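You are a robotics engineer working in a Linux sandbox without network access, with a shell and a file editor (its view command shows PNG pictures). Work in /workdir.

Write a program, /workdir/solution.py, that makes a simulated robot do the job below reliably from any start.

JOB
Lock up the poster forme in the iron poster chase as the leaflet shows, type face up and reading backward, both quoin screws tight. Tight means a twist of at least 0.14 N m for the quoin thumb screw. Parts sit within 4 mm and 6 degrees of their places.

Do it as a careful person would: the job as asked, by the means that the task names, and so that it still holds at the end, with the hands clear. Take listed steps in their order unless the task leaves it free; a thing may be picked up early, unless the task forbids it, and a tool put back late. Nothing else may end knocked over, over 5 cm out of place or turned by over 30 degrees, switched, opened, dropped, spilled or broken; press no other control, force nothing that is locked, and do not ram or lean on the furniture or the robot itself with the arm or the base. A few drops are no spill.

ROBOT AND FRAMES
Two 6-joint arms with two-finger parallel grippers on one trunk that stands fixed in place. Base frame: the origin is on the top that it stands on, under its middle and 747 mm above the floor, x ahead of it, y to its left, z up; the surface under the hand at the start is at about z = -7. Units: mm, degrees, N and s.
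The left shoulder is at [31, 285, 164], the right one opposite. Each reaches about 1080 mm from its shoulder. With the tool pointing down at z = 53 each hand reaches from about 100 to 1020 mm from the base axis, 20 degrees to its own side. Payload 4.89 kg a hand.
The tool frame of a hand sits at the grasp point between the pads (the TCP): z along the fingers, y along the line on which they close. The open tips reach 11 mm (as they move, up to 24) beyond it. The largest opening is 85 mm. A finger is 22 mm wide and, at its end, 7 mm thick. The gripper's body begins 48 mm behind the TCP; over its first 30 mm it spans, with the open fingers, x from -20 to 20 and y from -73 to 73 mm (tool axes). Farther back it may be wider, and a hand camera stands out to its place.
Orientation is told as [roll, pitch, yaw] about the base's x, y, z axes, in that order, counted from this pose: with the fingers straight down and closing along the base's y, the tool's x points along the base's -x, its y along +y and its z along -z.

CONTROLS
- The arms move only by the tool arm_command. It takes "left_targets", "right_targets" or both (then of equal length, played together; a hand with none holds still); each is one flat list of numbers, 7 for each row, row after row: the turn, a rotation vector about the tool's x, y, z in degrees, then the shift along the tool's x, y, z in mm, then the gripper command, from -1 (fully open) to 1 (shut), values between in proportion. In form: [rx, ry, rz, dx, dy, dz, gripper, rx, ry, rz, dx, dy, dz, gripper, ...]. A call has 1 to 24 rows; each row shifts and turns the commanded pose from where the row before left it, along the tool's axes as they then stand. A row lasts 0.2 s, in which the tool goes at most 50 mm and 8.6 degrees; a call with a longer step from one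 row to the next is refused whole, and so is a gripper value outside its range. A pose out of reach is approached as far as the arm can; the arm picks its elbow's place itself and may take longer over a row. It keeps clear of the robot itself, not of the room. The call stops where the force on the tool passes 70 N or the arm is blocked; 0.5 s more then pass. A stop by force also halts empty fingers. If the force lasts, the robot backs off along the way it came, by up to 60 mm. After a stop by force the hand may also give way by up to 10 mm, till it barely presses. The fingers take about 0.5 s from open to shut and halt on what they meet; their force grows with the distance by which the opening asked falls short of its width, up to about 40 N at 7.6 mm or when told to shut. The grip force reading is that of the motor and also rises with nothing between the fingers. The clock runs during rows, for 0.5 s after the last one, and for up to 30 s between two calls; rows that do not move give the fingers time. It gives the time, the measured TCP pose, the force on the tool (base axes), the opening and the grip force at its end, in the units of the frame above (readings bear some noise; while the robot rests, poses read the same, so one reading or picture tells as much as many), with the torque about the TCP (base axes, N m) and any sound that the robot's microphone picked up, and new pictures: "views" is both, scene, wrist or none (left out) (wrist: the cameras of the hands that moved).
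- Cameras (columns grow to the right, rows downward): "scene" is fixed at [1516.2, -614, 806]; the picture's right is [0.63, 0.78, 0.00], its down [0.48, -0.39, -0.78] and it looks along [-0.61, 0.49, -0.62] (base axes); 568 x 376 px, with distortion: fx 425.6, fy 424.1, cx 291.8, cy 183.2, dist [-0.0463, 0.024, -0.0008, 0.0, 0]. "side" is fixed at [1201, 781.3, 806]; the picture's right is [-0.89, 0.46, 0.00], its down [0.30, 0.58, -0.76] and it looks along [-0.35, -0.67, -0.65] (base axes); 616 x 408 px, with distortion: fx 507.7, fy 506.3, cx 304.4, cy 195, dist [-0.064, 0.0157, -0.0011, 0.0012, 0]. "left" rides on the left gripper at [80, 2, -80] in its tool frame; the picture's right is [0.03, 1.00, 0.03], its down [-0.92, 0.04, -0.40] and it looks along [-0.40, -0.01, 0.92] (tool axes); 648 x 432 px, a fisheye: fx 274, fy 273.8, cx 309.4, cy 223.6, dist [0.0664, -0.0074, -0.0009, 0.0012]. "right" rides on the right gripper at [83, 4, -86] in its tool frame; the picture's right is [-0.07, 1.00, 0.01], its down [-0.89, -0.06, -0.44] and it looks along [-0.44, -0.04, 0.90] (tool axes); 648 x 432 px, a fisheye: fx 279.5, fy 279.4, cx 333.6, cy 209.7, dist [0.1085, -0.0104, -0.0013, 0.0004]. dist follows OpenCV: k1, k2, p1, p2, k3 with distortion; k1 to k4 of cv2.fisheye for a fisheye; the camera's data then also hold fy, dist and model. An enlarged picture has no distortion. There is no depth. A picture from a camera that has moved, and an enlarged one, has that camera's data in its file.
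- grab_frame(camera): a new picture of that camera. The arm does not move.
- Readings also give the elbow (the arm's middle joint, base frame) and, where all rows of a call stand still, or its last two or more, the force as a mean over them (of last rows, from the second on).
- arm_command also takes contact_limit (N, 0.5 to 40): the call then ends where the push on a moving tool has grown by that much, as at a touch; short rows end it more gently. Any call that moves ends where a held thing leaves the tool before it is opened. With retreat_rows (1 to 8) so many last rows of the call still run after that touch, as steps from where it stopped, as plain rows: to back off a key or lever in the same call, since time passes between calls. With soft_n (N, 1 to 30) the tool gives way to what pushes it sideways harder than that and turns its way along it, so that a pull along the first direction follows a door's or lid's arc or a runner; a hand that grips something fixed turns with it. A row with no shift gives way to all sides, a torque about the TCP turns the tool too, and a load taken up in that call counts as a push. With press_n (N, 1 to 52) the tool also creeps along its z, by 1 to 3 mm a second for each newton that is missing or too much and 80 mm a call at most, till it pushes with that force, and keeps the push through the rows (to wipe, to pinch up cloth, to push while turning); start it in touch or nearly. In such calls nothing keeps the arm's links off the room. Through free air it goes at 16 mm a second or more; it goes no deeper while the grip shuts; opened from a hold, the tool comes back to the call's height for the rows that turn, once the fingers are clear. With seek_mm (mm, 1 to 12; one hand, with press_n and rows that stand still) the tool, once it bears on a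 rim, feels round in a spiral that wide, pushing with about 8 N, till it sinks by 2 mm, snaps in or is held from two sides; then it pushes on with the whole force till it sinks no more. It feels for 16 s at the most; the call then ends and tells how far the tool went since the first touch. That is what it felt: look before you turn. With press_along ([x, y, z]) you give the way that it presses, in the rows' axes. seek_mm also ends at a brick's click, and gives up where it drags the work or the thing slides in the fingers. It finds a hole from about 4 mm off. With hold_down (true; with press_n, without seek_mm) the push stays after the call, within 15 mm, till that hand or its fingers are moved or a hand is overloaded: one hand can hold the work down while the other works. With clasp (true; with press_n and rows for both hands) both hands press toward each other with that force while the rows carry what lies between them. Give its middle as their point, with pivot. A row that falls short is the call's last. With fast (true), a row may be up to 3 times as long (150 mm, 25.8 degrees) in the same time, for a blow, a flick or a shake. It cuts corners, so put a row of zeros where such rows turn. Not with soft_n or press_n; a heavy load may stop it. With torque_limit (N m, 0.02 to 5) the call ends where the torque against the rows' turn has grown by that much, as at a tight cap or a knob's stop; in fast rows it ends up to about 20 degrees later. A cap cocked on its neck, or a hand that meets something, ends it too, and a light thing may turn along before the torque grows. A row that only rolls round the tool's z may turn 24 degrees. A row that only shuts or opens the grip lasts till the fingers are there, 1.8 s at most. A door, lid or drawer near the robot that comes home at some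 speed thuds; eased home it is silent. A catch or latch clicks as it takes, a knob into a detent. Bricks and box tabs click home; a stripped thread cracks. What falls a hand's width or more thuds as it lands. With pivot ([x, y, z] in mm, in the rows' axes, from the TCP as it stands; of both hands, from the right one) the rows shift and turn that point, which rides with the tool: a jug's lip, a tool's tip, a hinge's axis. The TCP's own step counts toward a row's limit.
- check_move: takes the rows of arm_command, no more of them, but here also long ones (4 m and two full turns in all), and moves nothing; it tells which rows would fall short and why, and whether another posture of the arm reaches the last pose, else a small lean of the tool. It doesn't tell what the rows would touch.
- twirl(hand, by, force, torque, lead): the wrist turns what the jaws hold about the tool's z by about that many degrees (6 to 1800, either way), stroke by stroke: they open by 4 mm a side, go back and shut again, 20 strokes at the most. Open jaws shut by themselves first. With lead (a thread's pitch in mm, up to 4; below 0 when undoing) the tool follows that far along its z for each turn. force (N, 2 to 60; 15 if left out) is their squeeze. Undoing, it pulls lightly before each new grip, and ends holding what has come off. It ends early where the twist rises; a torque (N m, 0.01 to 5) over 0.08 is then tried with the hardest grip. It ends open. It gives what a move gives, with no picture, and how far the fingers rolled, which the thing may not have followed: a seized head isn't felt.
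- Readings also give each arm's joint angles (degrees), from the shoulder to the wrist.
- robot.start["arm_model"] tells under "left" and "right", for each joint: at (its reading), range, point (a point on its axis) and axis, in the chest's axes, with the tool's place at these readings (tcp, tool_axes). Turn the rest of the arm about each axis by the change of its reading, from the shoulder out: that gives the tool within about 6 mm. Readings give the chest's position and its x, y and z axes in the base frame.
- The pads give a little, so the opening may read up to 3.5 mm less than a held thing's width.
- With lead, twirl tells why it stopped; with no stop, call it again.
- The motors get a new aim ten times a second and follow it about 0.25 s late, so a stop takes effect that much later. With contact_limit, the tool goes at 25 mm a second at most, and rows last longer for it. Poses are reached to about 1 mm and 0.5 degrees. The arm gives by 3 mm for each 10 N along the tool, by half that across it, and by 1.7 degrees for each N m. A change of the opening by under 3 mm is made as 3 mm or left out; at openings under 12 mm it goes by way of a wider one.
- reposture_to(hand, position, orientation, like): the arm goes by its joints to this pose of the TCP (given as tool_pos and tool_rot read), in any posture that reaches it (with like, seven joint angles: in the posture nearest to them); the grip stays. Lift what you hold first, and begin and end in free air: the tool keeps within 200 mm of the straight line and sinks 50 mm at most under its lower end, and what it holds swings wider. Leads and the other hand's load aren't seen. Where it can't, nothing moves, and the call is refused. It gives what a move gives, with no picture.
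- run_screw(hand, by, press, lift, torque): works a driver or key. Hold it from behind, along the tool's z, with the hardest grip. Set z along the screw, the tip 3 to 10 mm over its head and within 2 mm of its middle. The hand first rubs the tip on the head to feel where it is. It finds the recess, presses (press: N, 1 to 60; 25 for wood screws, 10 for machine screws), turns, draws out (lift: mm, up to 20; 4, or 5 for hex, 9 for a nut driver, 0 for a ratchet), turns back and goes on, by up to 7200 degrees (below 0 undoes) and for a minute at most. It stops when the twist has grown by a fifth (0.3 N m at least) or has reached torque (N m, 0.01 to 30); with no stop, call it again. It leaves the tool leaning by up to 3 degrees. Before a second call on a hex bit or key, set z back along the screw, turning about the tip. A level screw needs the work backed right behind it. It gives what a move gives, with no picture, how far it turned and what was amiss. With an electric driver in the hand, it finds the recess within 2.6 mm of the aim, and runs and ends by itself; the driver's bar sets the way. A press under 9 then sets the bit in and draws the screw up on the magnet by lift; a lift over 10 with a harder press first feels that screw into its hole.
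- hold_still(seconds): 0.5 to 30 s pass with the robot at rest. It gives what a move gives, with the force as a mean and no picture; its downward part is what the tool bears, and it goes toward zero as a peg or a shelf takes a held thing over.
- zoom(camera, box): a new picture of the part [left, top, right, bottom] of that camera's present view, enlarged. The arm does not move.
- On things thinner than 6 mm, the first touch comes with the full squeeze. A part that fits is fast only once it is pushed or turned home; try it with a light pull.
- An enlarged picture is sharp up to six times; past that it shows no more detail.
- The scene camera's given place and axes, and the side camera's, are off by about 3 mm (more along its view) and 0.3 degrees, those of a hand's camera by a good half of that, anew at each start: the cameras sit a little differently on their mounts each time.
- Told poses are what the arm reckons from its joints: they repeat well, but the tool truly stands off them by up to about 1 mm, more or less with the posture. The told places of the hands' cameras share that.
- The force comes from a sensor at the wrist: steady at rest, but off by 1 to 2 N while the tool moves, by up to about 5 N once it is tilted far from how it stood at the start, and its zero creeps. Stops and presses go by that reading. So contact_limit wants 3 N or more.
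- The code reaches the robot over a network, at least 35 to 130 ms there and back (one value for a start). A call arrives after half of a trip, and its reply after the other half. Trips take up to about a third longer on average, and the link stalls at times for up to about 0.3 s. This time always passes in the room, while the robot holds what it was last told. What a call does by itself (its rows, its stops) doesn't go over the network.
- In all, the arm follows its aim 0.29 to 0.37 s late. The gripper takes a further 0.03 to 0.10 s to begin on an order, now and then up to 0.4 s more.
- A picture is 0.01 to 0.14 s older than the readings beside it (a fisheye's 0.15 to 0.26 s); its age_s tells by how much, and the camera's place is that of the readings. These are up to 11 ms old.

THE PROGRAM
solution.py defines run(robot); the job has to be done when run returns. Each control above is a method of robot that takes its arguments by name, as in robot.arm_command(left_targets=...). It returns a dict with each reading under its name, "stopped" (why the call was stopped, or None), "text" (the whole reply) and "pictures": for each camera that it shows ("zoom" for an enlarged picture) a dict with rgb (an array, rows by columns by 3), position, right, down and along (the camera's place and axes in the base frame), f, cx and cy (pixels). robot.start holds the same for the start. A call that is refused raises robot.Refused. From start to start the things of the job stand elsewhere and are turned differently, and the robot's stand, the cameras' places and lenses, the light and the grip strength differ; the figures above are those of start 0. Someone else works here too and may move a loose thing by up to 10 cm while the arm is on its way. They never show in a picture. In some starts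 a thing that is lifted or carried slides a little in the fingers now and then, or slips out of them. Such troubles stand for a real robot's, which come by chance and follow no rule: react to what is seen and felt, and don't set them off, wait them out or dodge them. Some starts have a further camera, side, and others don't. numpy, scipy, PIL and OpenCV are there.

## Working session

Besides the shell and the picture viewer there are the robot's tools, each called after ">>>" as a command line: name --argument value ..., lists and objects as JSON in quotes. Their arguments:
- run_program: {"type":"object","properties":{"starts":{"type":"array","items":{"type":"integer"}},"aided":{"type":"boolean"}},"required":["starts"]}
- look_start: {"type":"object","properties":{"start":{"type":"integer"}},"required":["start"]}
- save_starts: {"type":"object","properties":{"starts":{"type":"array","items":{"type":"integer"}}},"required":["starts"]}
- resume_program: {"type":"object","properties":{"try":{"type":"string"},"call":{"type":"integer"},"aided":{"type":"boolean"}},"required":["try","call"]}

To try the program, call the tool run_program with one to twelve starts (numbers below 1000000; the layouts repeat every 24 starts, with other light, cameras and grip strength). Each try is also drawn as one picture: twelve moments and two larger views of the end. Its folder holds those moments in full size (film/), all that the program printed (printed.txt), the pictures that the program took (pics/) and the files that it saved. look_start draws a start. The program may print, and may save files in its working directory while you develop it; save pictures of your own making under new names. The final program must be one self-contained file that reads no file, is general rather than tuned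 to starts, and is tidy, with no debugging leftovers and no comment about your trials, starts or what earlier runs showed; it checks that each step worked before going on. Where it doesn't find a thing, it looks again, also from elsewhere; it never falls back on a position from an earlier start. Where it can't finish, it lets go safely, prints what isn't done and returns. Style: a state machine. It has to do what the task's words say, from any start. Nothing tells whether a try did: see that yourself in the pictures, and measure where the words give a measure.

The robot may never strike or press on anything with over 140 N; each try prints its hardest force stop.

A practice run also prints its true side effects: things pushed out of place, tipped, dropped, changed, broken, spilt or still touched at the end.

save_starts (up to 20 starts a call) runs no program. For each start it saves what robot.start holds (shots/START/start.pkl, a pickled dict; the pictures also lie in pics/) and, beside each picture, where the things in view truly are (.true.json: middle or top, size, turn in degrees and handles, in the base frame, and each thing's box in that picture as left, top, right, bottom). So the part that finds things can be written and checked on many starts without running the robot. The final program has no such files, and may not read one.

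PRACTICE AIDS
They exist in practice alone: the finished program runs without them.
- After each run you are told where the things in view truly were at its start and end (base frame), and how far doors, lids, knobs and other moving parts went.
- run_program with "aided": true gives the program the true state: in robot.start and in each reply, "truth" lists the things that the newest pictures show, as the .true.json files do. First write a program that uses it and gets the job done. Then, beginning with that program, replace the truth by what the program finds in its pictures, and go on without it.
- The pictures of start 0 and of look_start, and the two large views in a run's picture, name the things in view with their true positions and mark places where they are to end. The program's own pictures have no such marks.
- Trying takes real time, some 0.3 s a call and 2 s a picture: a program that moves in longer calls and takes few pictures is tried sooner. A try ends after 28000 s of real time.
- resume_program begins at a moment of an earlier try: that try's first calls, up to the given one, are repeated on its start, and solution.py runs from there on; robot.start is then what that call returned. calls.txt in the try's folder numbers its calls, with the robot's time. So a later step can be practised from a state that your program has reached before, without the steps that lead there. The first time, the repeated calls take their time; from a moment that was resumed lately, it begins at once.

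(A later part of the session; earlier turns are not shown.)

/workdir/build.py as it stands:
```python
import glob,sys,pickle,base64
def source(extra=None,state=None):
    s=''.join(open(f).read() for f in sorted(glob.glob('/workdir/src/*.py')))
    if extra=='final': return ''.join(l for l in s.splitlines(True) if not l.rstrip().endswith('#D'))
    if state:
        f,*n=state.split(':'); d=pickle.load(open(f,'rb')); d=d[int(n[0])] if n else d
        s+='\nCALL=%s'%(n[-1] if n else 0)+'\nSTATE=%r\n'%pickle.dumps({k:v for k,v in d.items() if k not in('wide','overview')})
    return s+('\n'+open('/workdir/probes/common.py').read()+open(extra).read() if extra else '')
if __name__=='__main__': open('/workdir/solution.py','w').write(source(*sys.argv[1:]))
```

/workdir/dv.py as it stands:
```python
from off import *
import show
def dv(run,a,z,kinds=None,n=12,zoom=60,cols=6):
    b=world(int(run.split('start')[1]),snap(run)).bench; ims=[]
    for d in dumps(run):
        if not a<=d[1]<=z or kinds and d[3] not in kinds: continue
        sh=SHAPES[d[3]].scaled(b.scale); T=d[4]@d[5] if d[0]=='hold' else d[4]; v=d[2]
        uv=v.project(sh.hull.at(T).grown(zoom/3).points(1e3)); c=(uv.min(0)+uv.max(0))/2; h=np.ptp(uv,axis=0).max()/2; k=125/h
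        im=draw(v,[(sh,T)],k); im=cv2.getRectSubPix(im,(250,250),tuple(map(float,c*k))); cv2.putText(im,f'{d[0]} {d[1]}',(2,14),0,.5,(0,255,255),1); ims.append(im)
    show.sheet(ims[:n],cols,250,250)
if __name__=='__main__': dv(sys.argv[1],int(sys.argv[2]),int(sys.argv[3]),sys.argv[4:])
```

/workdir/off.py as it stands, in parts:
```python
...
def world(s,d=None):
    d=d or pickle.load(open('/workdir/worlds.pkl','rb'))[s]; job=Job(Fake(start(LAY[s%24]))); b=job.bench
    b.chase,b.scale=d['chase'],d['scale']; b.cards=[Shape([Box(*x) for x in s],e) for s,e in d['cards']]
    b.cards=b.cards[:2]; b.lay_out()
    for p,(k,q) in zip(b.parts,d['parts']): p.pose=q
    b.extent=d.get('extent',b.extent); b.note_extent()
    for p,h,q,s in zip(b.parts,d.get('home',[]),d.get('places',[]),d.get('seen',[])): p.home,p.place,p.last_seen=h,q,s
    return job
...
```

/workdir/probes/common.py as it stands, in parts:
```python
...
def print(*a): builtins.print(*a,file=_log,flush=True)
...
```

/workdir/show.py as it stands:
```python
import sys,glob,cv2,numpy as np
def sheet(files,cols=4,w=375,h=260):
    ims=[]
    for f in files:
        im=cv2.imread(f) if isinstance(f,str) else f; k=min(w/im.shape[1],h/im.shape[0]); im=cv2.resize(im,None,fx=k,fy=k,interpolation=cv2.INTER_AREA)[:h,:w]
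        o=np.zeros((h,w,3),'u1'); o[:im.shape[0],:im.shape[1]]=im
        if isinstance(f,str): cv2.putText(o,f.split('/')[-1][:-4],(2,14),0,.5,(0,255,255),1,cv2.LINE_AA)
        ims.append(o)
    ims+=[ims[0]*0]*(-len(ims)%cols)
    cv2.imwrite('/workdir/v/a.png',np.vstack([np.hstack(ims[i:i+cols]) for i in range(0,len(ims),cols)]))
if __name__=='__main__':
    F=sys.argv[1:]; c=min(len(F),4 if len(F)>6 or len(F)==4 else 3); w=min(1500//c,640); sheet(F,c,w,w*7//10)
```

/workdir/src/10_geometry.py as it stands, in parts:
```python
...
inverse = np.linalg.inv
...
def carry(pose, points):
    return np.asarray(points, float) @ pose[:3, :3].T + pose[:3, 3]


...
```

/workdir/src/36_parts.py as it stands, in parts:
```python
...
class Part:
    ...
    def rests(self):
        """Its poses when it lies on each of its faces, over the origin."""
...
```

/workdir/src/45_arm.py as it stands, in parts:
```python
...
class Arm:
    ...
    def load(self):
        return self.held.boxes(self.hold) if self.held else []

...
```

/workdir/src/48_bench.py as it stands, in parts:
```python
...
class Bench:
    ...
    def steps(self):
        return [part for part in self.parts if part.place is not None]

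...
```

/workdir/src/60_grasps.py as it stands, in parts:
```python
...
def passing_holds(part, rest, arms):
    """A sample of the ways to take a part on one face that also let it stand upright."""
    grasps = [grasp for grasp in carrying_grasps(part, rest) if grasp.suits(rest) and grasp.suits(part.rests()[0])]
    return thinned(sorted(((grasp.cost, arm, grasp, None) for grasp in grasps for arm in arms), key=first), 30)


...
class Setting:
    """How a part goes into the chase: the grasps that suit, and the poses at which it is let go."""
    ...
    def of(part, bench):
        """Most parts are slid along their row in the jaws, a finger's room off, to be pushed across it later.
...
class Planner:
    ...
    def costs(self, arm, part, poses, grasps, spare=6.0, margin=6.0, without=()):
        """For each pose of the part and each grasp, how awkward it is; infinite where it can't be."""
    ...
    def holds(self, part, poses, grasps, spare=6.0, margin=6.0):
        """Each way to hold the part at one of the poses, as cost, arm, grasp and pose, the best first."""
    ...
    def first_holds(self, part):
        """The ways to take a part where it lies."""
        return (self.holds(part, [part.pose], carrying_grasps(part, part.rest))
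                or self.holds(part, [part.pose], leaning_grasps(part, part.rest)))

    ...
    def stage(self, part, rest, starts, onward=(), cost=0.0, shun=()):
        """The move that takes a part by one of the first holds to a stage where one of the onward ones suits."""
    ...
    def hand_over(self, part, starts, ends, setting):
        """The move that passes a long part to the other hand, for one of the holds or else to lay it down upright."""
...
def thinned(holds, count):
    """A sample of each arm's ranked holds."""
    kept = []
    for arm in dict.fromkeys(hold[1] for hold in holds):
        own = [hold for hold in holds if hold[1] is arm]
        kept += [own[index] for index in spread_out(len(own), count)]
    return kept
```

```bash
cd /workdir && cat > t1.py <<'E'
from off import *
import off
job=world(18); b=job.bench; P=job.planner
for p,q in zip(b.parts,pickle.load(open('v/fail18.pkl','rb'))): p.pose=q
b.step=6; part=b.steps[6]
setting=Setting.of(part,b); ends=P.holds(part,setting.poses,setting.grasps,3.5)
print('ends',Counter(e[1].name for e in ends))
starts=P.first_holds(part); print('starts',Counter(e[1].name for e in starts))
up=part.rests()[0]
for margin in (10,8,6,4,2):
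    def best_holds(part,poses,holds):
        table = np.full((len(poses), len(holds)), np.inf)
        for arm in P.rig.arms:
            which = [index for index, hold in enumerate(holds) if hold[1] is arm]
            if which and len(poses):
                table[:, which] = P.costs(arm, part, poses, [holds[index][2].squared for index in which], 14, margin)
        table += [hold[0] for hold in holds]
        return table.min(1), table.argmin(1)
    P.best_holds=best_holds
    t=time.time()
    m=P.stage(part,up,starts,thinned(ends,12)); m2=P.stage(part,up,starts,passing_holds(part,up,{e[1] for e in ends}))
    print(margin,m and carry(inverse(b.chase),m.goal[:3,3]).round(),m2 and carry(inverse(b.chase),m2.goal[:3,3]).round(),time.time()-t)
t=time.time(); m=P.hand_over(part,starts,ends,setting); print(m and m.goal[:3,3],time.time()-t)
E
OMP_NUM_THREADS=1 python t1.py; grep -n "rule\b" runs/034_start162/log.txt | head -20; cat src/65_raking.py
```

```text
ends Counter({'right': 42})
starts Counter({'left': 14})
10 None None 5.423321008682251
8 [-26.  26.  22.] [-26.  26.  22.] 2.502962350845337
6 [  0. -26.   0.] [  0. -26.   0.] 1.8681471347808838
4 [  0. -26.   0.] [  0. -26.   0.] 1.482022762298584
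2 [  0. -26.   0.] [  0. -26.   0.] 1.4746270179748535
None 0.006841182708740234
91:[278] PLAN rule t 406.1
92:  rule left 539 90 stage
93:  see rule 0.77 moved -0.0 -0.2 -0.2 at 230.8 -33.1
98:[299] PLAN rule t 440.8
99:  rule right 21 0 in
100:  see rule 0.76 moved 0.2 0.2 0.1 at 18.2 -36.4
106:  see rule 0.84 moved -0.1 0.2 0.1 at 0.9 -15.6
107:[322] PUSH rule t 473.2
109:  see rule 0.76 moved 0.4 -1.1 -0.2 at -0.2 -0.5
295:  see rule 0.77 moved 0.2 0.2 -0.2 at 0.0 -0.7
335:  see rule 0.74 moved -0.2 -0.2 -0.1 at -0.1 -0.5
415:  see rule 0.73 moved 0.1 0.5 -0.0 at 0.4 -0.6


# ----------------------------------------------------------------------------
# Bringing in parts that no hand can take: with the finger tips, or with a stick
# ----------------------------------------------------------------------------
RAKES = {"side stick": 0, "beech stick": 5, "rule": 45, "quoin": 55}
FINGER_BLADE = Box(shift(Z * (tip_reach(0) - 19)) @ turn(Y * -90), np.array([19, FINGER_THICKNESS, FINGER_WIDTH / 2]))
RUN_UP, STRIDE, STRIDES = 7.0, 16.0, 9
DOUBTS = [(0, 0.33), (-2j, 0.33), (2j, 0.33), (0, 0.15), (0, 0.55)]  # errors of aim, with angles of friction


@dataclass
class Stroke:
    """The tool goes `way` from `start`, which should bring the part to `end`, nearer by `gain`."""
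    arm: Arm
    part: Part
    start: np.ndarray
    way: np.ndarray
    end: np.ndarray
    gain: float


@dataclass
class Slabs:
    """Many rectangles seen from above, in complex numbers: their middles, directions and half diagonals."""
    middle: np.ndarray
    facing: np.ndarray
    half: np.ndarray

    def __getitem__(self, which):
        return Slabs(self.middle[which], self.facing[which], self.half[which])

    def nearest(self, point):
        local = (point - self.middle) / self.facing
        return self.middle + self.facing * (np.clip(local.real, -self.half.real, self.half.real)
                                            + 1j * np.clip(local.imag, -self.half.imag, self.half.imag))

    def extent(self, way):
        local = way / self.facing
        return np.abs(local.real) * self.half.real + np.abs(local.imag) * self.half.imag

    def overlaps(self, other):
        """The four normals that could part each pair, pointing away from the other, and the overlap along each."""
        normals = np.array([self.facing, 1j * self.facing, other.facing, 1j * other.facing])
        apart = ((self.middle - other.middle) / normals).real
        return normals * np.copysign(1, apart), self.extent(normals) + other.extent(normals) - np.abs(apart)


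def shove(slabs, blades, friction):
    """Push each slab with its blade along the real axis; returns its shift and its turn after each stride."""
    slabs, blades, each = replace(slabs), replace(blades), np.arange(len(slabs.half))
    inertia, track = np.abs(slabs.half) ** 2 / 3, []
    for _ in range(8 * STRIDES + 1):
        track.append([slabs.middle, slabs.facing])
        blades.middle = blades.middle + STRIDE / 8
        normals, depths = slabs.overlaps(blades)
        side = depths.argmin(0)
        normal, depth = normals[side, each], np.maximum(depths.min(0), 0)
        corner = np.where(side < 2, blades.nearest(1e4 * normal), slabs.nearest(-1e4 * normal))
        swing = 1j * (slabs.nearest(blades.nearest(corner)) - slabs.middle)
        force = 1 - swing * swing.real / (inertia + np.abs(swing) ** 2)
        force = normal * np.exp(1j * np.clip(np.angle(force / normal), -friction, friction))
        spin = (force * swing.conj()).real / inertia
        amount = depth / ((force + swing * spin) / normal).real
        slabs.middle, slabs.facing = slabs.middle + amount * force, slabs.facing * np.exp(1j * amount * spin)
    middles, facings = np.transpose(track[::8], (1, 2, 0))
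    return middles - middles[:, :1], np.angle(facings / facings[:, :1], deg=True)


def rake_grasps(rake):
    """Pairs of like grasps, at one end of a long part and at the other."""
    length, width, _ = 2 * rake.shape.solids[0].half
    inset = 10 + RAKES[rake.kind] / 3
    return [[Grasp(turn(Z * end) @ shift(X * (inset - length / 2)) @ bite(width, 2.5, -tilt, flip), width, 0.0)
             for end in (0, 180)] for tilt, flip in ((10, 0), (10, 180), (32, 0), (32, 180), (52, 180))]


def blade_of(rake, hold):
    """A held rake as a box in the tool's frame, with its x toward the free end."""
    box = rake.shape.solids[0].at(hold)
    return Box(box.pose @ turn(Z * 180 * (box.pose[:3, 0] @ box.pose[:3, 3] < 0)), box.half)


class Raking:
    def __init__(self, planner):
        self.planner, self.rig, self.bench = planner, planner.rig, planner.bench

    @cached_property
    def easy_spots(self):
        """Where on the open bench a hand can come straight down."""
        spots = lattice(np.arange(-600, 601, 15), np.arange(-330, 241, 15), [0]).reshape(-1, 3)
        spots = np.insert(carry(self.bench.chase, spots)[:, :2], 2, self.bench.top, 1)
        spots = spots[np.min([box.distance(spots) for box in self.bench.fixtures()], 0) > 40]
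        easy = np.zeros(len(spots), bool)
        for arm in self.rig.arms:
            space = self.rig.space(arm, self.bench.parts)
            postures = arm.linkage.postures(flats(*spots.T, 0) @ bite(30, 2.5)) * [1, 1, 1, 1, 1, 0]
            easy |= np.median([space.arm_room(postures + [0, 0, 0, 0, 0, roll]) for roll in (-90, 0, 90)], 0) > 14
        return cKDTree(spots[easy, :2])

    def remoteness(self, part, poses):
        ends = part.shape.hull.pose[:3, 3] + np.outer([0, -1, 1], X) * max(part.shape.size[0] / 2 - 25, 0)
        points = placed_balls(poses.reshape(-1, 4, 4), np.insert(ends, 3, 0, 1))[..., :2]
        distances = self.easy_spots.query(points)[0]
        return (0.6 * distances[:, 0] + 0.4 * distances.min(1)).reshape(poses.shape[:-2])

    def candidates(self, part, blade):
        """Strokes of a blade from all sides: the heading of each, its first tool pose, the part and the blade."""
        stand = part.pose @ inverse(part.rest)
        half = np.ptp(carry(part.rest, part.shape.points), axis=0)[:2] @ [0.5, 0.5j]
        tools, soles = [], []
        clearance = 7.5 if any(card.solids[1].distance(part.hull.points(30)).min() < 60 for card in self.bench.cards) else 4.5
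        for pitch in (0, 20, 34, 47, 60, 75, 90, 110):
            tool = turn(Y * pitch) @ shift(X * -blade.half[0]) @ inverse(blade.pose)
            tools.append(shift(Z * (clearance - blade.at(tool).points(1e3)[:, 2].min())) @ tool)
            points = blade.at(tools[-1]).points(3)
            points = points[points[:, 2] < 17, :2]
            soles.append([(points.max(0) + sign * points.min(0)) @ [0.5, 0.5j] for sign in (1, -1)])
        yaws = np.arange(0, 360, 15)
        ahead = self.remoteness(part, np.array([shift(50 * toward(yaw)) @ part.pose for yaw in yaws]))
        yaws = yaws[ahead < self.remoteness(part, part.pose) + 8]
        sides = (0, 180, 90, -90, 72, -72, 108, -108)
        which, side, yaw, share = lattice(range(len(tools)), sides, yaws, range(-4, 5)).reshape(-1, 4).T
        ease = np.where((side == 180) & (which < 3), 0.5, 1)  # drawn at a low pitch, it may wedge on the part
        (centre, sole), facing = np.array(soles)[which].T, np.exp(1j * np.radians(side))
        slabs = Slabs(0 * sole, np.exp(1j * np.radians(heading(stand[:, 0]) - yaw)), half + 0 * sole)
        tips = 0.22j * share * np.maximum(slabs.extent(1j), 36) - 260
        for _ in range(12):
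            tips += np.maximum(-slabs.overlaps(Slabs(tips + facing * centre, facing, sole))[1].min(0) - RUN_UP, 0)
        starts = flats(*part.middle[:2], self.bench.top, yaw) @ flats(tips.real, tips.imag, 0, side)
        found = yaw, starts @ np.array(tools)[which], slabs, Slabs(tips + facing * centre, facing, sole), ease
        return [values[tips.real < 60] for values in found]

    def outcomes(self, part, yaws, slabs, blades, error, friction):
        """The part's pose after each stride of each stroke."""
        moved, turned = shove(slabs, replace(blades, middle=blades.middle + error), friction)
        moved = moved * np.exp(1j * np.radians(yaws))[:, None]
        return shift(part.middle) @ flats(moved.real, moved.imag, 0, turned) @ shift(-part.middle) @ part.pose

    def stroke(self, arm, part, rake=None, hold=None, margin=8.0):
        """The stroke that helps a part most, with a rake held so or with the shut fingers; None if none does."""
        blade = blade_of(rake, hold) if rake else FINGER_BLADE
        opening, space = 2 * blade.half[1] * bool(rake), self.rig.space(arm, [part, rake])
        found = self.candidates(part, blade)
        free = space.arm_room(arm.linkage.postures(found[1]), opening) > margin
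        if not free.any():
            return None
        yaws, starts, slabs, blades, ease = (values[free] for values in found)
        ends = np.array([self.outcomes(part, yaws, slabs, blades, *doubt) for doubt in DOUBTS])
        lengths = STRIDE * np.arange(STRIDES + 1)
        gains = ease[:, None] * (self.remoteness(part, part.pose) - self.remoteness(part, ends).max(0) - 0.05 * lengths)
        outline, best = np.insert(part.shape.hull.points(12), 3, 0, 1), None
        beside = [box for box in (*BASES, *space.tall, *space.low) if box.distance(part.middle) < 260]
        for index in np.argsort(-gains.max(1))[spread_out(len(gains), 100)]:
            points = placed_balls(ends[0, index], outline)[..., :3]
            room = np.min([box.distance(points) for box in beside] + [20 + 0 * points[..., 0]], 0)
            worth = gains[index] + 5 * (room.mean(1) - room[0].mean())
            worth *= np.cumprod((room.min(1) > min(room[0].min() - 1, 5)) & self.bench.supports(points.mean(1)))
            if worth.max() > (best.gain if best else 6):
                tools = np.array([shift(Z * HOVER), *(shift(toward(yaws[index]) * s) for s in lengths)]) @ starts[index]
                free = space.arm_room(arm.linkage.postures(tools), opening) > margin
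                free &= space.tip_room(tools, [*fingers(opening), *(rake.boxes(hold) if rake else [])]) > 3
                worth *= np.cumprod(free)[1:]
                step = worth.argmax()
                if worth[step] > (best.gain if best else 6):
                    way = toward(yaws[index]) * lengths[step]
                    best = Stroke(arm, part, starts[index], way, ends[0, index, step], worth[step])
        return best

    def nudges(self, part):
        """The best stroke of each hand's shut fingers, if it has one."""
        return filter(None, (self.stroke(arm, part) for arm in self.rig.arms))

    def next_move(self, part, margin, gain):
        """The move that takes a rake for a part, or lays one ready; None if no rake gains that much."""
        rakes = [one for one in self.bench.loose([part]) if one.kind in RAKES and self.planner.in_reach(one, one.pose)]
        moves, uses = [], {}
        for rake in rakes:
            if rake.kind not in uses:
                uses[rake.kind] = []
                for arm, pair in itertools.product(self.rig.arms, rake_grasps(rake)):
                    stroke = self.stroke(arm, part, rake, inverse(pair[0].pose), margin)
                    if stroke and stroke.gain > gain:
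                        cost = 12 * RAKES[rake.kind] - 2 * stroke.gain - 250 * self.planner.in_reach(part, stroke.end)
                        uses[rake.kind] += [(cost + 3000 / stroke.gain, arm, grasp, None) for grasp in pair]
            if uses[rake.kind]:
                moves += filter(None, [self.planner.move_toward(rake, sorted(uses[rake.kind], key=first))])
        return min(moves, key=lambda move: move.cost, default=None)
```

```bash
cd /workdir && cat ed.py r.sh sb.sh; source r.sh; r 034_start162 420 520 | cut -c1-150; python dv.py 034_start162 444 480
```

```text
import glob
def sub(a,b,f=None):
    F=[g for g in ([f] if f else glob.glob('/workdir/src/*.py')) if a in open(g).read()]
    assert len(F)==1 and open(F[0]).read().count(a)==1,(a,F)
    s=open(F[0]).read(); open(F[0],'w').write(s.replace(a,b))
def cut(a,z,b):
    F=[g for g in glob.glob('/workdir/src/*.py') if a in open(g).read()]
    assert len(F)==1 and open(F[0]).read().count(a)==1,(a,F)
    s=open(F[0]).read(); i=s.index(a); j=s.index(z,i+1) if z else len(s); open(F[0],'w').write(s[:i]+b+s[j:])
r () 
{ 
    echo "=== $1";
    awk -v a=$2 -v z=$3 '/^\[/{n=substr($1,2)+0} n>=a&&n<=z' runs/$1/log.txt | grep -v "see [A-Z] \|lead\|leant" | cut -c1-120
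}
for d in runs/$1*; do echo "== $d"; awk '/^\[/{n=$1} /Setback|!!/{ if ($0 !~ /fingers rolled|first touch/) {s=$0; sub(/^ +/,"",s); sub(/Setback: the /,"",s); sub(/; the commanded.*/,"",s); if (s==p) c++; else {if (c) printf " x%d", c+1; printf "%s%s %s", (p?"\n":""), n, substr(s,1,150); c=0}; p=s}} END{if (c) printf " x%d", c+1; print ""}' $d/log.txt; done
=== 034_start162
[428] RAKE None t 703.6
  hold 0.1 0.0 -0.2 r -0.0 -0.3 -0.1 0.95 0.87 0.87 0.69 0.61
  see screw 0.74 moved 0.5 0.6 -0.0 at -82.6 -170.1
  swept screw left quoin 7 32 err 0.7 0.2 -0.2 to 932 -48 95
[438] SEARCH screw t 722.0
  found 931 -64 6 75 0.00
[444] RAKE None t 729.3
  hold -0.1 -0.1 0.4 r -0.0 0.3 0.1 0.90 0.82 0.82 0.64 0.57
  lowered -3.4 off -0.5 0.4 -3.4 F 1.4 -1.7 0.9
[454] RAKE E t 748.5
  side stick right 59 86 stage
  see side stick 0.81 moved -0.6 0.5 0.1 at 82.4 -156.0
  grip 15.0 4.8 0.1 err -0.0 0.7 0.2 F 0.8 -1.8 0.7 lean 6
Setback: the jaws did not shut on the side stick.
[462] RECOVER E t 774.3
[463] RAKE E t 775.8
  side stick right 95 110 stage
  see side stick 0.46 moved 0.3 0.9 0.4 at 82.2 -156.9
  grip 15.0 5.1 0.0 err 0.1 -0.5 0.1 F 1.0 -1.5 0.6 lean 12
Setback: the jaws did not shut on the side stick.
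[473] RECOVER E t 799.9
[474] RAKE E t 801.4
  side stick right 120 86 stage
  see side stick 0.52 moved -0.2 6.9 -0.2 at 82.8 -163.8
Setback: there is no room round the side stick.
[478] RECOVER E t 818.2
[479] RAKE E t 819.8
  beech stick right 157 96 stage
  see beech stick 0.69 moved 0.2 -0.0 -0.1 at 25.9 -87.6
  grip 15.9 16.0 28.0 err -0.4 -0.4 0.1 F 0.2 -1.4 2.1 lean 12
  hold -2.1 0.7 0.8 r 0.6 -0.7 0.2 0.80 0.69 0.69 0.45 0.33
  hold -1.2 -0.7 0.9 r 0.2 -0.4 -0.3 0.77 0.52 0.61 0.40 0.35
  lowered -1.3 off -0.4 -0.2 -1.3 F -0.9 -1.3 2.5
[502] RAKE E t 861.8
  beech stick right -363 0 rake
  see beech stick 0.80 moved -3.0 -2.1 -0.2 at -140.0 -129.3
  grip 15.9 16.0 29.4 err -0.0 0.4 0.4 F -0.9 -1.4 0.9 lean 0
  hold -0.7 0.1 0.3 r 0.3 -0.2 -0.1 0.90 0.83 0.83 0.60 0.39
[512] RAKE None t 882.2
  hold 0.1 0.1 -0.6 r -0.3 0.3 0.1 0.78 0.70 0.70 0.42 0.33
  swept screw right beech stick 102 144 err 0.8 0.2 -0.0 to 893 -194 71
```

View /workdir/v/a.png

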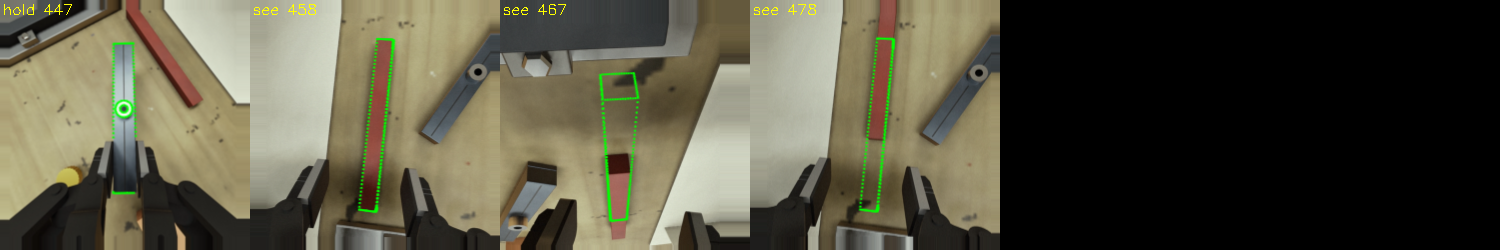

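```bash
cd /workdir && cat src/36_parts.py src/32_search.py
```

```text
# ----------------------------------------------------------------------------
# Finding the loose parts
# ----------------------------------------------------------------------------
BELIEVABLE, CLEAR = 0.55, 0.75


@dataclass(eq=False)
class Part:
    kind: str
    shape: Shape
    pose: np.ndarray = None
    place: np.ndarray = None
    last_seen: np.ndarray = None
    lead: float = 0.0   # how much better it has looked this way round than the other
    home: bool = False  # pushed until it bore, or screwed tight

    @property
    def name(self):
        return f"letter {self.kind}" if self.kind in GLYPHS else self.kind

    @property
    def hull(self):
        return self.shape.hull.at(self.pose)

    @property
    def middle(self):
        return self.hull.pose[:3, 3]

    @property
    def rest(self):
        return max(self.rests(), key=lambda rest: rest[2, :3] @ self.pose[2, :3])

    def forget(self):
        self.last_seen, self.pose, self.home = self.middle, None, False

    def near_place(self, distance, angle):
        if self.pose is None or self.pose[2, 2] < 0.99:
            return False
        period = 360 if self.kind in GLYPHS and self.kind != "I" else 180
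        askew = abs(wrap(heading(self.pose[:, 0]) - heading(self.place[:, 0]), period))
        x, y, z = (self.pose - self.place)[:3, 3]
        return np.hypot(x, y) < distance and z < 3 and (askew < angle or self.kind == "screw")

    def boxes(self, pose=None):
        """The room that it takes up at a pose, or where it lies."""
        boxes = [self.shape.hull]
        if self.kind == "quoin":
            boss = 2 * BOSS_RADIUS * self.shape.size[2] / BOSS_TOP
            boxes = [self.shape.solids[0], Box.standing(boss, boss, 0, self.shape.size[2])]
        elif self.kind == "screw":
            width, _, height = self.shape.size
            boxes = [Box.standing(width, width, height * STEM / SCREW_TOP, height), self.shape.solids[-1]]
        return [box.at(self.pose if pose is None else pose) for box in boxes]

    def rests(self):
        """Its poses when it lies on each of its faces, over the origin."""
        rests = []
        for face in FACES[self.kind]:
            middle = carry(turn(face), self.shape.hull.pose[:3, 3])
            rests.append(shift([*-middle[:2], -carry(turn(face), self.shape.edges)[..., 2].min()]) @ turn(face))
        return rests


def inked(part, points):
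    """Which points of a letter, in its own frame, lie on its printing face."""
    scale = part.shape.size[1] / BODY
    outlines = [scale * np.reshape(flat_list, (-1, 2)) for flat_list in GLYPHS[part.kind]]
    return np.array([sum(cv2.pointPolygonTest(np.float32(outline), (x, y), False) > 0 for outline in outlines) == 1
                     for x, y, _ in points.tolist()])


def stem_doubt(view, part, pose):
    """How far a view shows a screw's stem on the wrong side of its head, or none on the right side."""
    head, doubt = part.shape.solids[0].at(pose), 0.0
    centre, axis = head.pose[:3, 3], head.pose[:3, 2]
    aside = 6 * unit(np.cross(axis + 1e-3, view.eye - centre))
    for side in (1, -1)[:1 + (axis[2] < 0.9)]:
        points = centre + side * np.outer(head.half[2] + np.linspace(3, 12, 10), axis)
        points = points[view.sees(points, [box.grown(1).at(pose) for box in part.shape.solids[:-1]])]
        if len(points) > 3:
            lanes = [points + np.multiply.outer(lane + np.array([[-0.2], [0], [0.2]]), aside) for lane in (0, -1, 1)]
            stem, *flanks = (np.log(view.colours(view.project(lane)) + 40).mean(0) for lane in lanes)
            left, right = (stem - flank - 0.7 * (stem - flank).mean(1, keepdims=True) for flank in flanks)
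            shown = np.clip(np.median((left * right).sum(1)) / 0.014 - 0.3, 0, 1)
            doubt += 0.5 * shown if side > 0 else 0.25 * (1 - shown)
    return doubt


def colour_doubt(views, part, pose):
    """How badly the colours on top of a part at this pose suit it; 0 if they suit it well."""
    up = max((X, -X, Y, -Y, Z, -Z), key=lambda axis: axis @ pose[2, :3])
    face_up = part.kind in GLYPHS and up[2] > 0
    box = part.shape.hull if face_up else part.shape.solids[0]
    points = box.grown(np.where(up, 0, -1.5)).points(2.5)
    points = points[points @ up > (points @ up).max() - 0.1]
    ink, placed, doubts = inked(part, points) if face_up else None, carry(pose, points), []
    for view in views:
        seen = view.sees(placed)
        if seen.mean() > 0.6:
            colours = view.colours(view.project(placed[seen]))
            tints = -np.diff(colours, axis=1) / (colours.mean(1, keepdims=True) + 20)
            material, doubt = part.kind if part.kind in TINTS else "wood", 0.0
            if face_up:
                material = "red ink" if part.kind in "SALE" else "black ink"
                likeness = -unit(tints[:, 1] - tints[:, 1].mean()) @ unit(ink[seen] - ink[seen].mean())
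                tints, doubt = tints[ink[seen]], 0.5 * max(0, 0.75 - likeness) * (part.kind != "I")
            elif material == "wood":
                doubt = max(0, np.ptp(np.percentile(tints[:, 1], [15, 85])) - 0.1)
            elif material == "screw":
                doubt = stem_doubt(view, part, pose)
            tint = np.median(tints, 0)
            doubts.append(doubt + 2 * np.abs(tint - np.clip(tint, *TINTS[material])).sum())
    return min(doubts, default=0.2)


def weigh(views, part, rest, stand, play=3.0, screens=()):
    """Fit a part that rests near a level pose; returns its score and its pose."""
    shape = part.shape.at(rest)
    swing = np.degrees(play / norm(shape.hull.half[:2]))
    for share in (1, 0.35):
        spans = dict(x=share * play, y=share * play, rz=share * swing)
        if part.kind == "screw" and abs(rest[2, 2]) > 0.9:
            del spans["rz"]
        stand, _, support = fit(views, shape, stand, spans, screens)
    return support - colour_doubt(views, part, stand @ rest), stand @ rest


def weigh_perched(views, part, pose, play, screens=()):
    """Fit a part that may lie raised and tilted on other things; returns its score and its pose."""
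    for share in (1, 0.6, 0.3):
        frame = flat(*carry(pose, part.shape.hull.pose[:3, 3]), heading(pose[:, np.abs(pose[2, :2]).argmin()]))
        shape, reach = part.shape.at(inverse(frame) @ pose), share * play
        rx, ry, rz = np.degrees(reach / np.maximum([*shape.hull.half[1::-1], norm(shape.hull.half[:2])], 25))
        level, upright = dict(x=reach, y=reach, rz=rz), dict(z=1.5 * reach, rx=1.3 * rx, ry=1.3 * ry)
        for spans, spreads in ((upright, level), (level, upright)):
            frame, _, support = fit(views, shape, frame, spans, screens, **spreads)
        pose = frame @ shape.solids[0].pose @ inverse(part.shape.solids[0].pose)
    return support - colour_doubt(views, part, pose), pose


def weigh_screw(views, part, pose, z, screens=()):
    """The score and the pose of the likeliest way for a screw to lie, if its head shows where this pose has it."""
    head, found = part.shape.solids[0].pose[:3, 3], []
    ray = carry(pose, head) - np.mean([view.eye for view in views], 0)
    for rest in part.rests():
        for yaw in range(0, 360, 20 if abs(rest[2, 2]) < 0.9 else 360):
            lying = carry(flat(0, 0, z, yaw) @ rest, head) - carry(pose, head)
            found.append(weigh(views, part, rest, flat(*(ray * lying[2] / ray[2] - lying)[:2], z, yaw), 4, screens))
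    return max(found, key=first)


def sightings(chart, part, z, count, toppled, allowed=True):
    """Scored poses at which the part may lie, the best first."""
    found = []
    for rest in part.rests()[:None if toppled else 1]:
        for stand in chart.search(part.shape.at(rest).upper_half(), z, count, allowed=allowed):
            for spin in (0, 180) if part.kind in GLYPHS or rest[2, 2] < 0.9 else (0,):
                score, pose = weigh(chart.views, part, rest, stand @ turn(Z * spin), 3 * chart.step)
                found.append((score - (0.06 if part.kind == "screw" else 0.14) * (rest[2, 2] < 0.9), pose))
    return sorted(found, key=lambda one: -one[0])


def find_perched(chart, part, z, taken):
    """The pose at which a part lies on or against the boxes that stand on a top of height z, or None."""
    def meets(pose, margin):
        return any(part.boxes(pose)[0].grown(margin).meets(box) for box in taken)

    def best(found, count, overlap):
        ranked = (pose for _, pose in sorted(found, key=first, reverse=True))
        return itertools.islice((pose for pose in ranked if meets(pose, overlap) and not meets(pose, -overlap)), count)

    found = []
    for rest, height in itertools.product(part.rests(), z + np.arange(4, 40, 8)):
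        top = part.shape.at(rest).upper_half()
        allowed = chart.outside([box.grown(-3) for box in taken if box.points(1e4)[:, 2].max() > height + 6])
        for tilt in map(turn, np.array([0 * X, X, -X, Y, -Y]) * [28, min(28, 1200 / top.size[0]), 0]):
            for stand in chart.search(top.at(tilt), height, 2, allowed=allowed):
                found.append(weigh(chart.views, part, tilt @ rest, stand, 4))
    for count, play in ((30, 5), (6, 3)):
        found = [weigh_perched(chart.views, part, pose, play) for pose in best(found, count, play + 2)]
    print('  perches',f(sorted(o[0] for o in found),2))#D
    return next(best([one for one in found if one[0] > CLEAR - 0.07], 1, 3), None)


def identify(chart, parts, z, taken, toppled, within=True):
    """Give poses to as many of the parts as the chart shows outside the boxes that are taken."""
    taken = list(taken)
    for _ in range(4):
        missing = {part.kind: part for part in parts if part.pose is None}
        allowed = chart.outside([box.grown(-3) for box in taken]) & within
        offers = [(score, kind, pose) for kind, part in missing.items()
                  for score, pose in sightings(chart, part, z, 4, kind in toppled, allowed) if score > BELIEVABLE]
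        before = len(taken)
        for _, kind, pose in sorted(offers, key=lambda offer: -offer[0]):
            part = next((part for part in parts if part.kind == kind and part.pose is None), None)
            if part and not any(part.boxes(pose)[0].grown(-4).meets(box) for box in taken):
                part.pose = weigh_screw(chart.views, part, pose, z)[1] if kind == "screw" else pose
                taken.append(part.hull)
        if len(taken) == before:
            break


def fit(views, shape, pose, spans, screens=(), **spreads):
    """Move the shape onto its edges in the views.

    `spans` tells how far to search for each of x, y, z, rx, ry, rz (the
    shape's own axes) and scale; those named as `spreads` only follow along.
    Returns the pose, the scale and the share of the edges in sight that the
    pictures bear out, which is 0 if too few are in sight.
    """
    solids = [box.at(pose) for box in shape.solids]
    points, facings = carry(pose, shape.points), shape.facings @ pose[:3, :3].T
    seen = [view.sees(points, [*solids, *screens]) & ((facings * (view.eye - points)).sum(1) >= 0) for view in views]
    if np.sum(seen) < 30:
        return pose, 1.0, 0.0

    def placed(numbers):
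        named = dict(zip([*spans, *spreads], numbers))
        x, y, z, rx, ry, rz, scale = (named.get(key, 0.0) for key in ("x", "y", "z", "rx", "ry", "rz", "scale"))
        return pose @ shift([x, y, z]) @ turn([rx, ry, rz]), 1 + scale

    def trace(numbers):
        moved, scale = placed(numbers)
        return [carry(moved, scale * shape.points[mask]) for mask in seen]

    tangents = [shape.tangents[mask] @ pose[:3, :3].T for mask in seen]
    numbers, support = align(views, trace, tangents, list(spans.values()), spreads.values())
    return *placed(numbers), support.sum() / (len(support) + 10)


class Chart:
    """The edges that some views show in a patch of the room, as seen from above."""
    BINS = 12

    def __init__(self, views, low, high, step):
        self.views, self.low, self.step = views, np.array(low[:2], float), step
        self.cells = ((np.array(high[:2]) - self.low) // step).astype(int)
        self.levels = {}

    def points(self, z, split=1):
        grid = lattice(*[np.arange(split * count) / split for count in self.cells])
        return np.insert(self.low + self.step * grid, 2, z, -1)

    def blank(self, table, corners):
        cells = np.int32(np.rint((corners[:, :2] - self.low) / self.step))
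        cv2.fillConvexPoly(table, cv2.convexHull(cells[:, ::-1]), 0)

    def outside(self, boxes):
        free = np.ones(self.cells, np.uint8)
        for box in boxes:
            self.blank(free, box.points(1e4))
        return free

    def edges(self, z):
        """For each direction, how clear an edge there is in each cell at this height, from 0 to 100."""
        if z not in self.levels:
            fine = self.points(z, 2)
            total, weight = np.full((self.BINS, *self.cells), 0.002, np.float32), np.full(self.cells, 0.01)
            for view in self.views:
                seen = view.sees(fine[::2, ::2])
                if seen.any():
                    j, i, columns, rows = cv2.boundingRect(seen.astype(np.uint8))
                    image = view.colours(view.project(fine[2 * i:2 * (i + rows), 2 * j:2 * (j + columns)]))
                    total[:, i:i + rows, j:j + columns] += self.respond(image) * seen[i:i + rows, j:j + columns]
                    weight += seen
            self.levels[z] = (100 * total / weight).astype(np.int16)
        return self.levels[z]

    def respond(self, image):
        image = cv2.GaussianBlur(np.log(image + 40), (0, 0), 0.7)
        dx, dy = np.gradient(image, axis=(0, 1))
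        xx, xy, yy = (np.einsum("ijk,ijk->ij", a, b) for a, b in ((dx, dx), (dx, dy), (dy, dy)))
        sharp = cv2.morphologyEx(np.sqrt(xx + yy), cv2.MORPH_TOPHAT, np.ones((7, 7), np.uint8))
        peak = cv2.dilate(sharp, np.ones((3, 3), np.uint8))
        clear = sharp * peak / (peak ** 2 + 0.03 ** 2)
        maps = []
        for cos, sin, _ in (toward(yaw).tolist() for yaw in np.arange(self.BINS) * 180 / self.BINS):
            share = (sin * sin * xx - 2 * sin * cos * xy + cos * cos * yy) / (xx + yy + 1e-9)
            near = cv2.dilate(clear * cv2.pow(share, 8), np.ones((3, 3), np.uint8))[::2, ::2]
            maps.append(near - 0.7 * cv2.blur(near, (15, 15)))
        return np.array(maps)

    def search(self, shape, z, count, period=360, allowed=True):
        """The likeliest poses of a shape that stands at this height."""
        level = np.flatnonzero(np.abs(shape.tangents[:, 2]) < 0.75)[::3]
        points, directions = shape.points[level], heading(shape.tangents[level])
        rim = int(norm(points[:, :2]).max() / self.step) + 2
        heights = z + 4 * np.rint(points[:, 2] / 4)
        tables = {height: np.pad(self.edges(height), ((0, 0), (rim, rim), (rim, rim))) for height in set(heights)}
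        best, yaws = np.zeros(self.cells, np.int16), np.zeros(self.cells, np.float32)
        for yaw in np.linspace(0, period, int(period * rim / 100) + 1, endpoint=False):
            cells = np.rint(carry(turn(Z * yaw), points)[:, :2] / self.step).astype(int) + rim
            bins = np.rint((directions + yaw) * self.BINS / 180).astype(int) % self.BINS
            score = np.zeros(self.cells, np.int16)
            for (i, j), height, which in zip(cells, heights, bins):
                score += tables[height][which, i:i + self.cells[0], j:j + self.cells[1]]
            yaws[score > best] = yaw
            best = np.maximum(best, score)
        best *= allowed
        poses = []
        while len(poses) < count and best.any():
            i, j = np.unravel_index(best.argmax(), best.shape)
            poses.append(flat(*(self.low + self.step * np.array([i, j])), z, yaws[i, j]))
            self.blank(best, carry(poses[-1], np.clip(shape.hull.points(1e4), [-70, -15, 0], [70, 15, 0])))
            cv2.circle(best, (int(j), int(i)), 4, 0, -1)
        return poses
```

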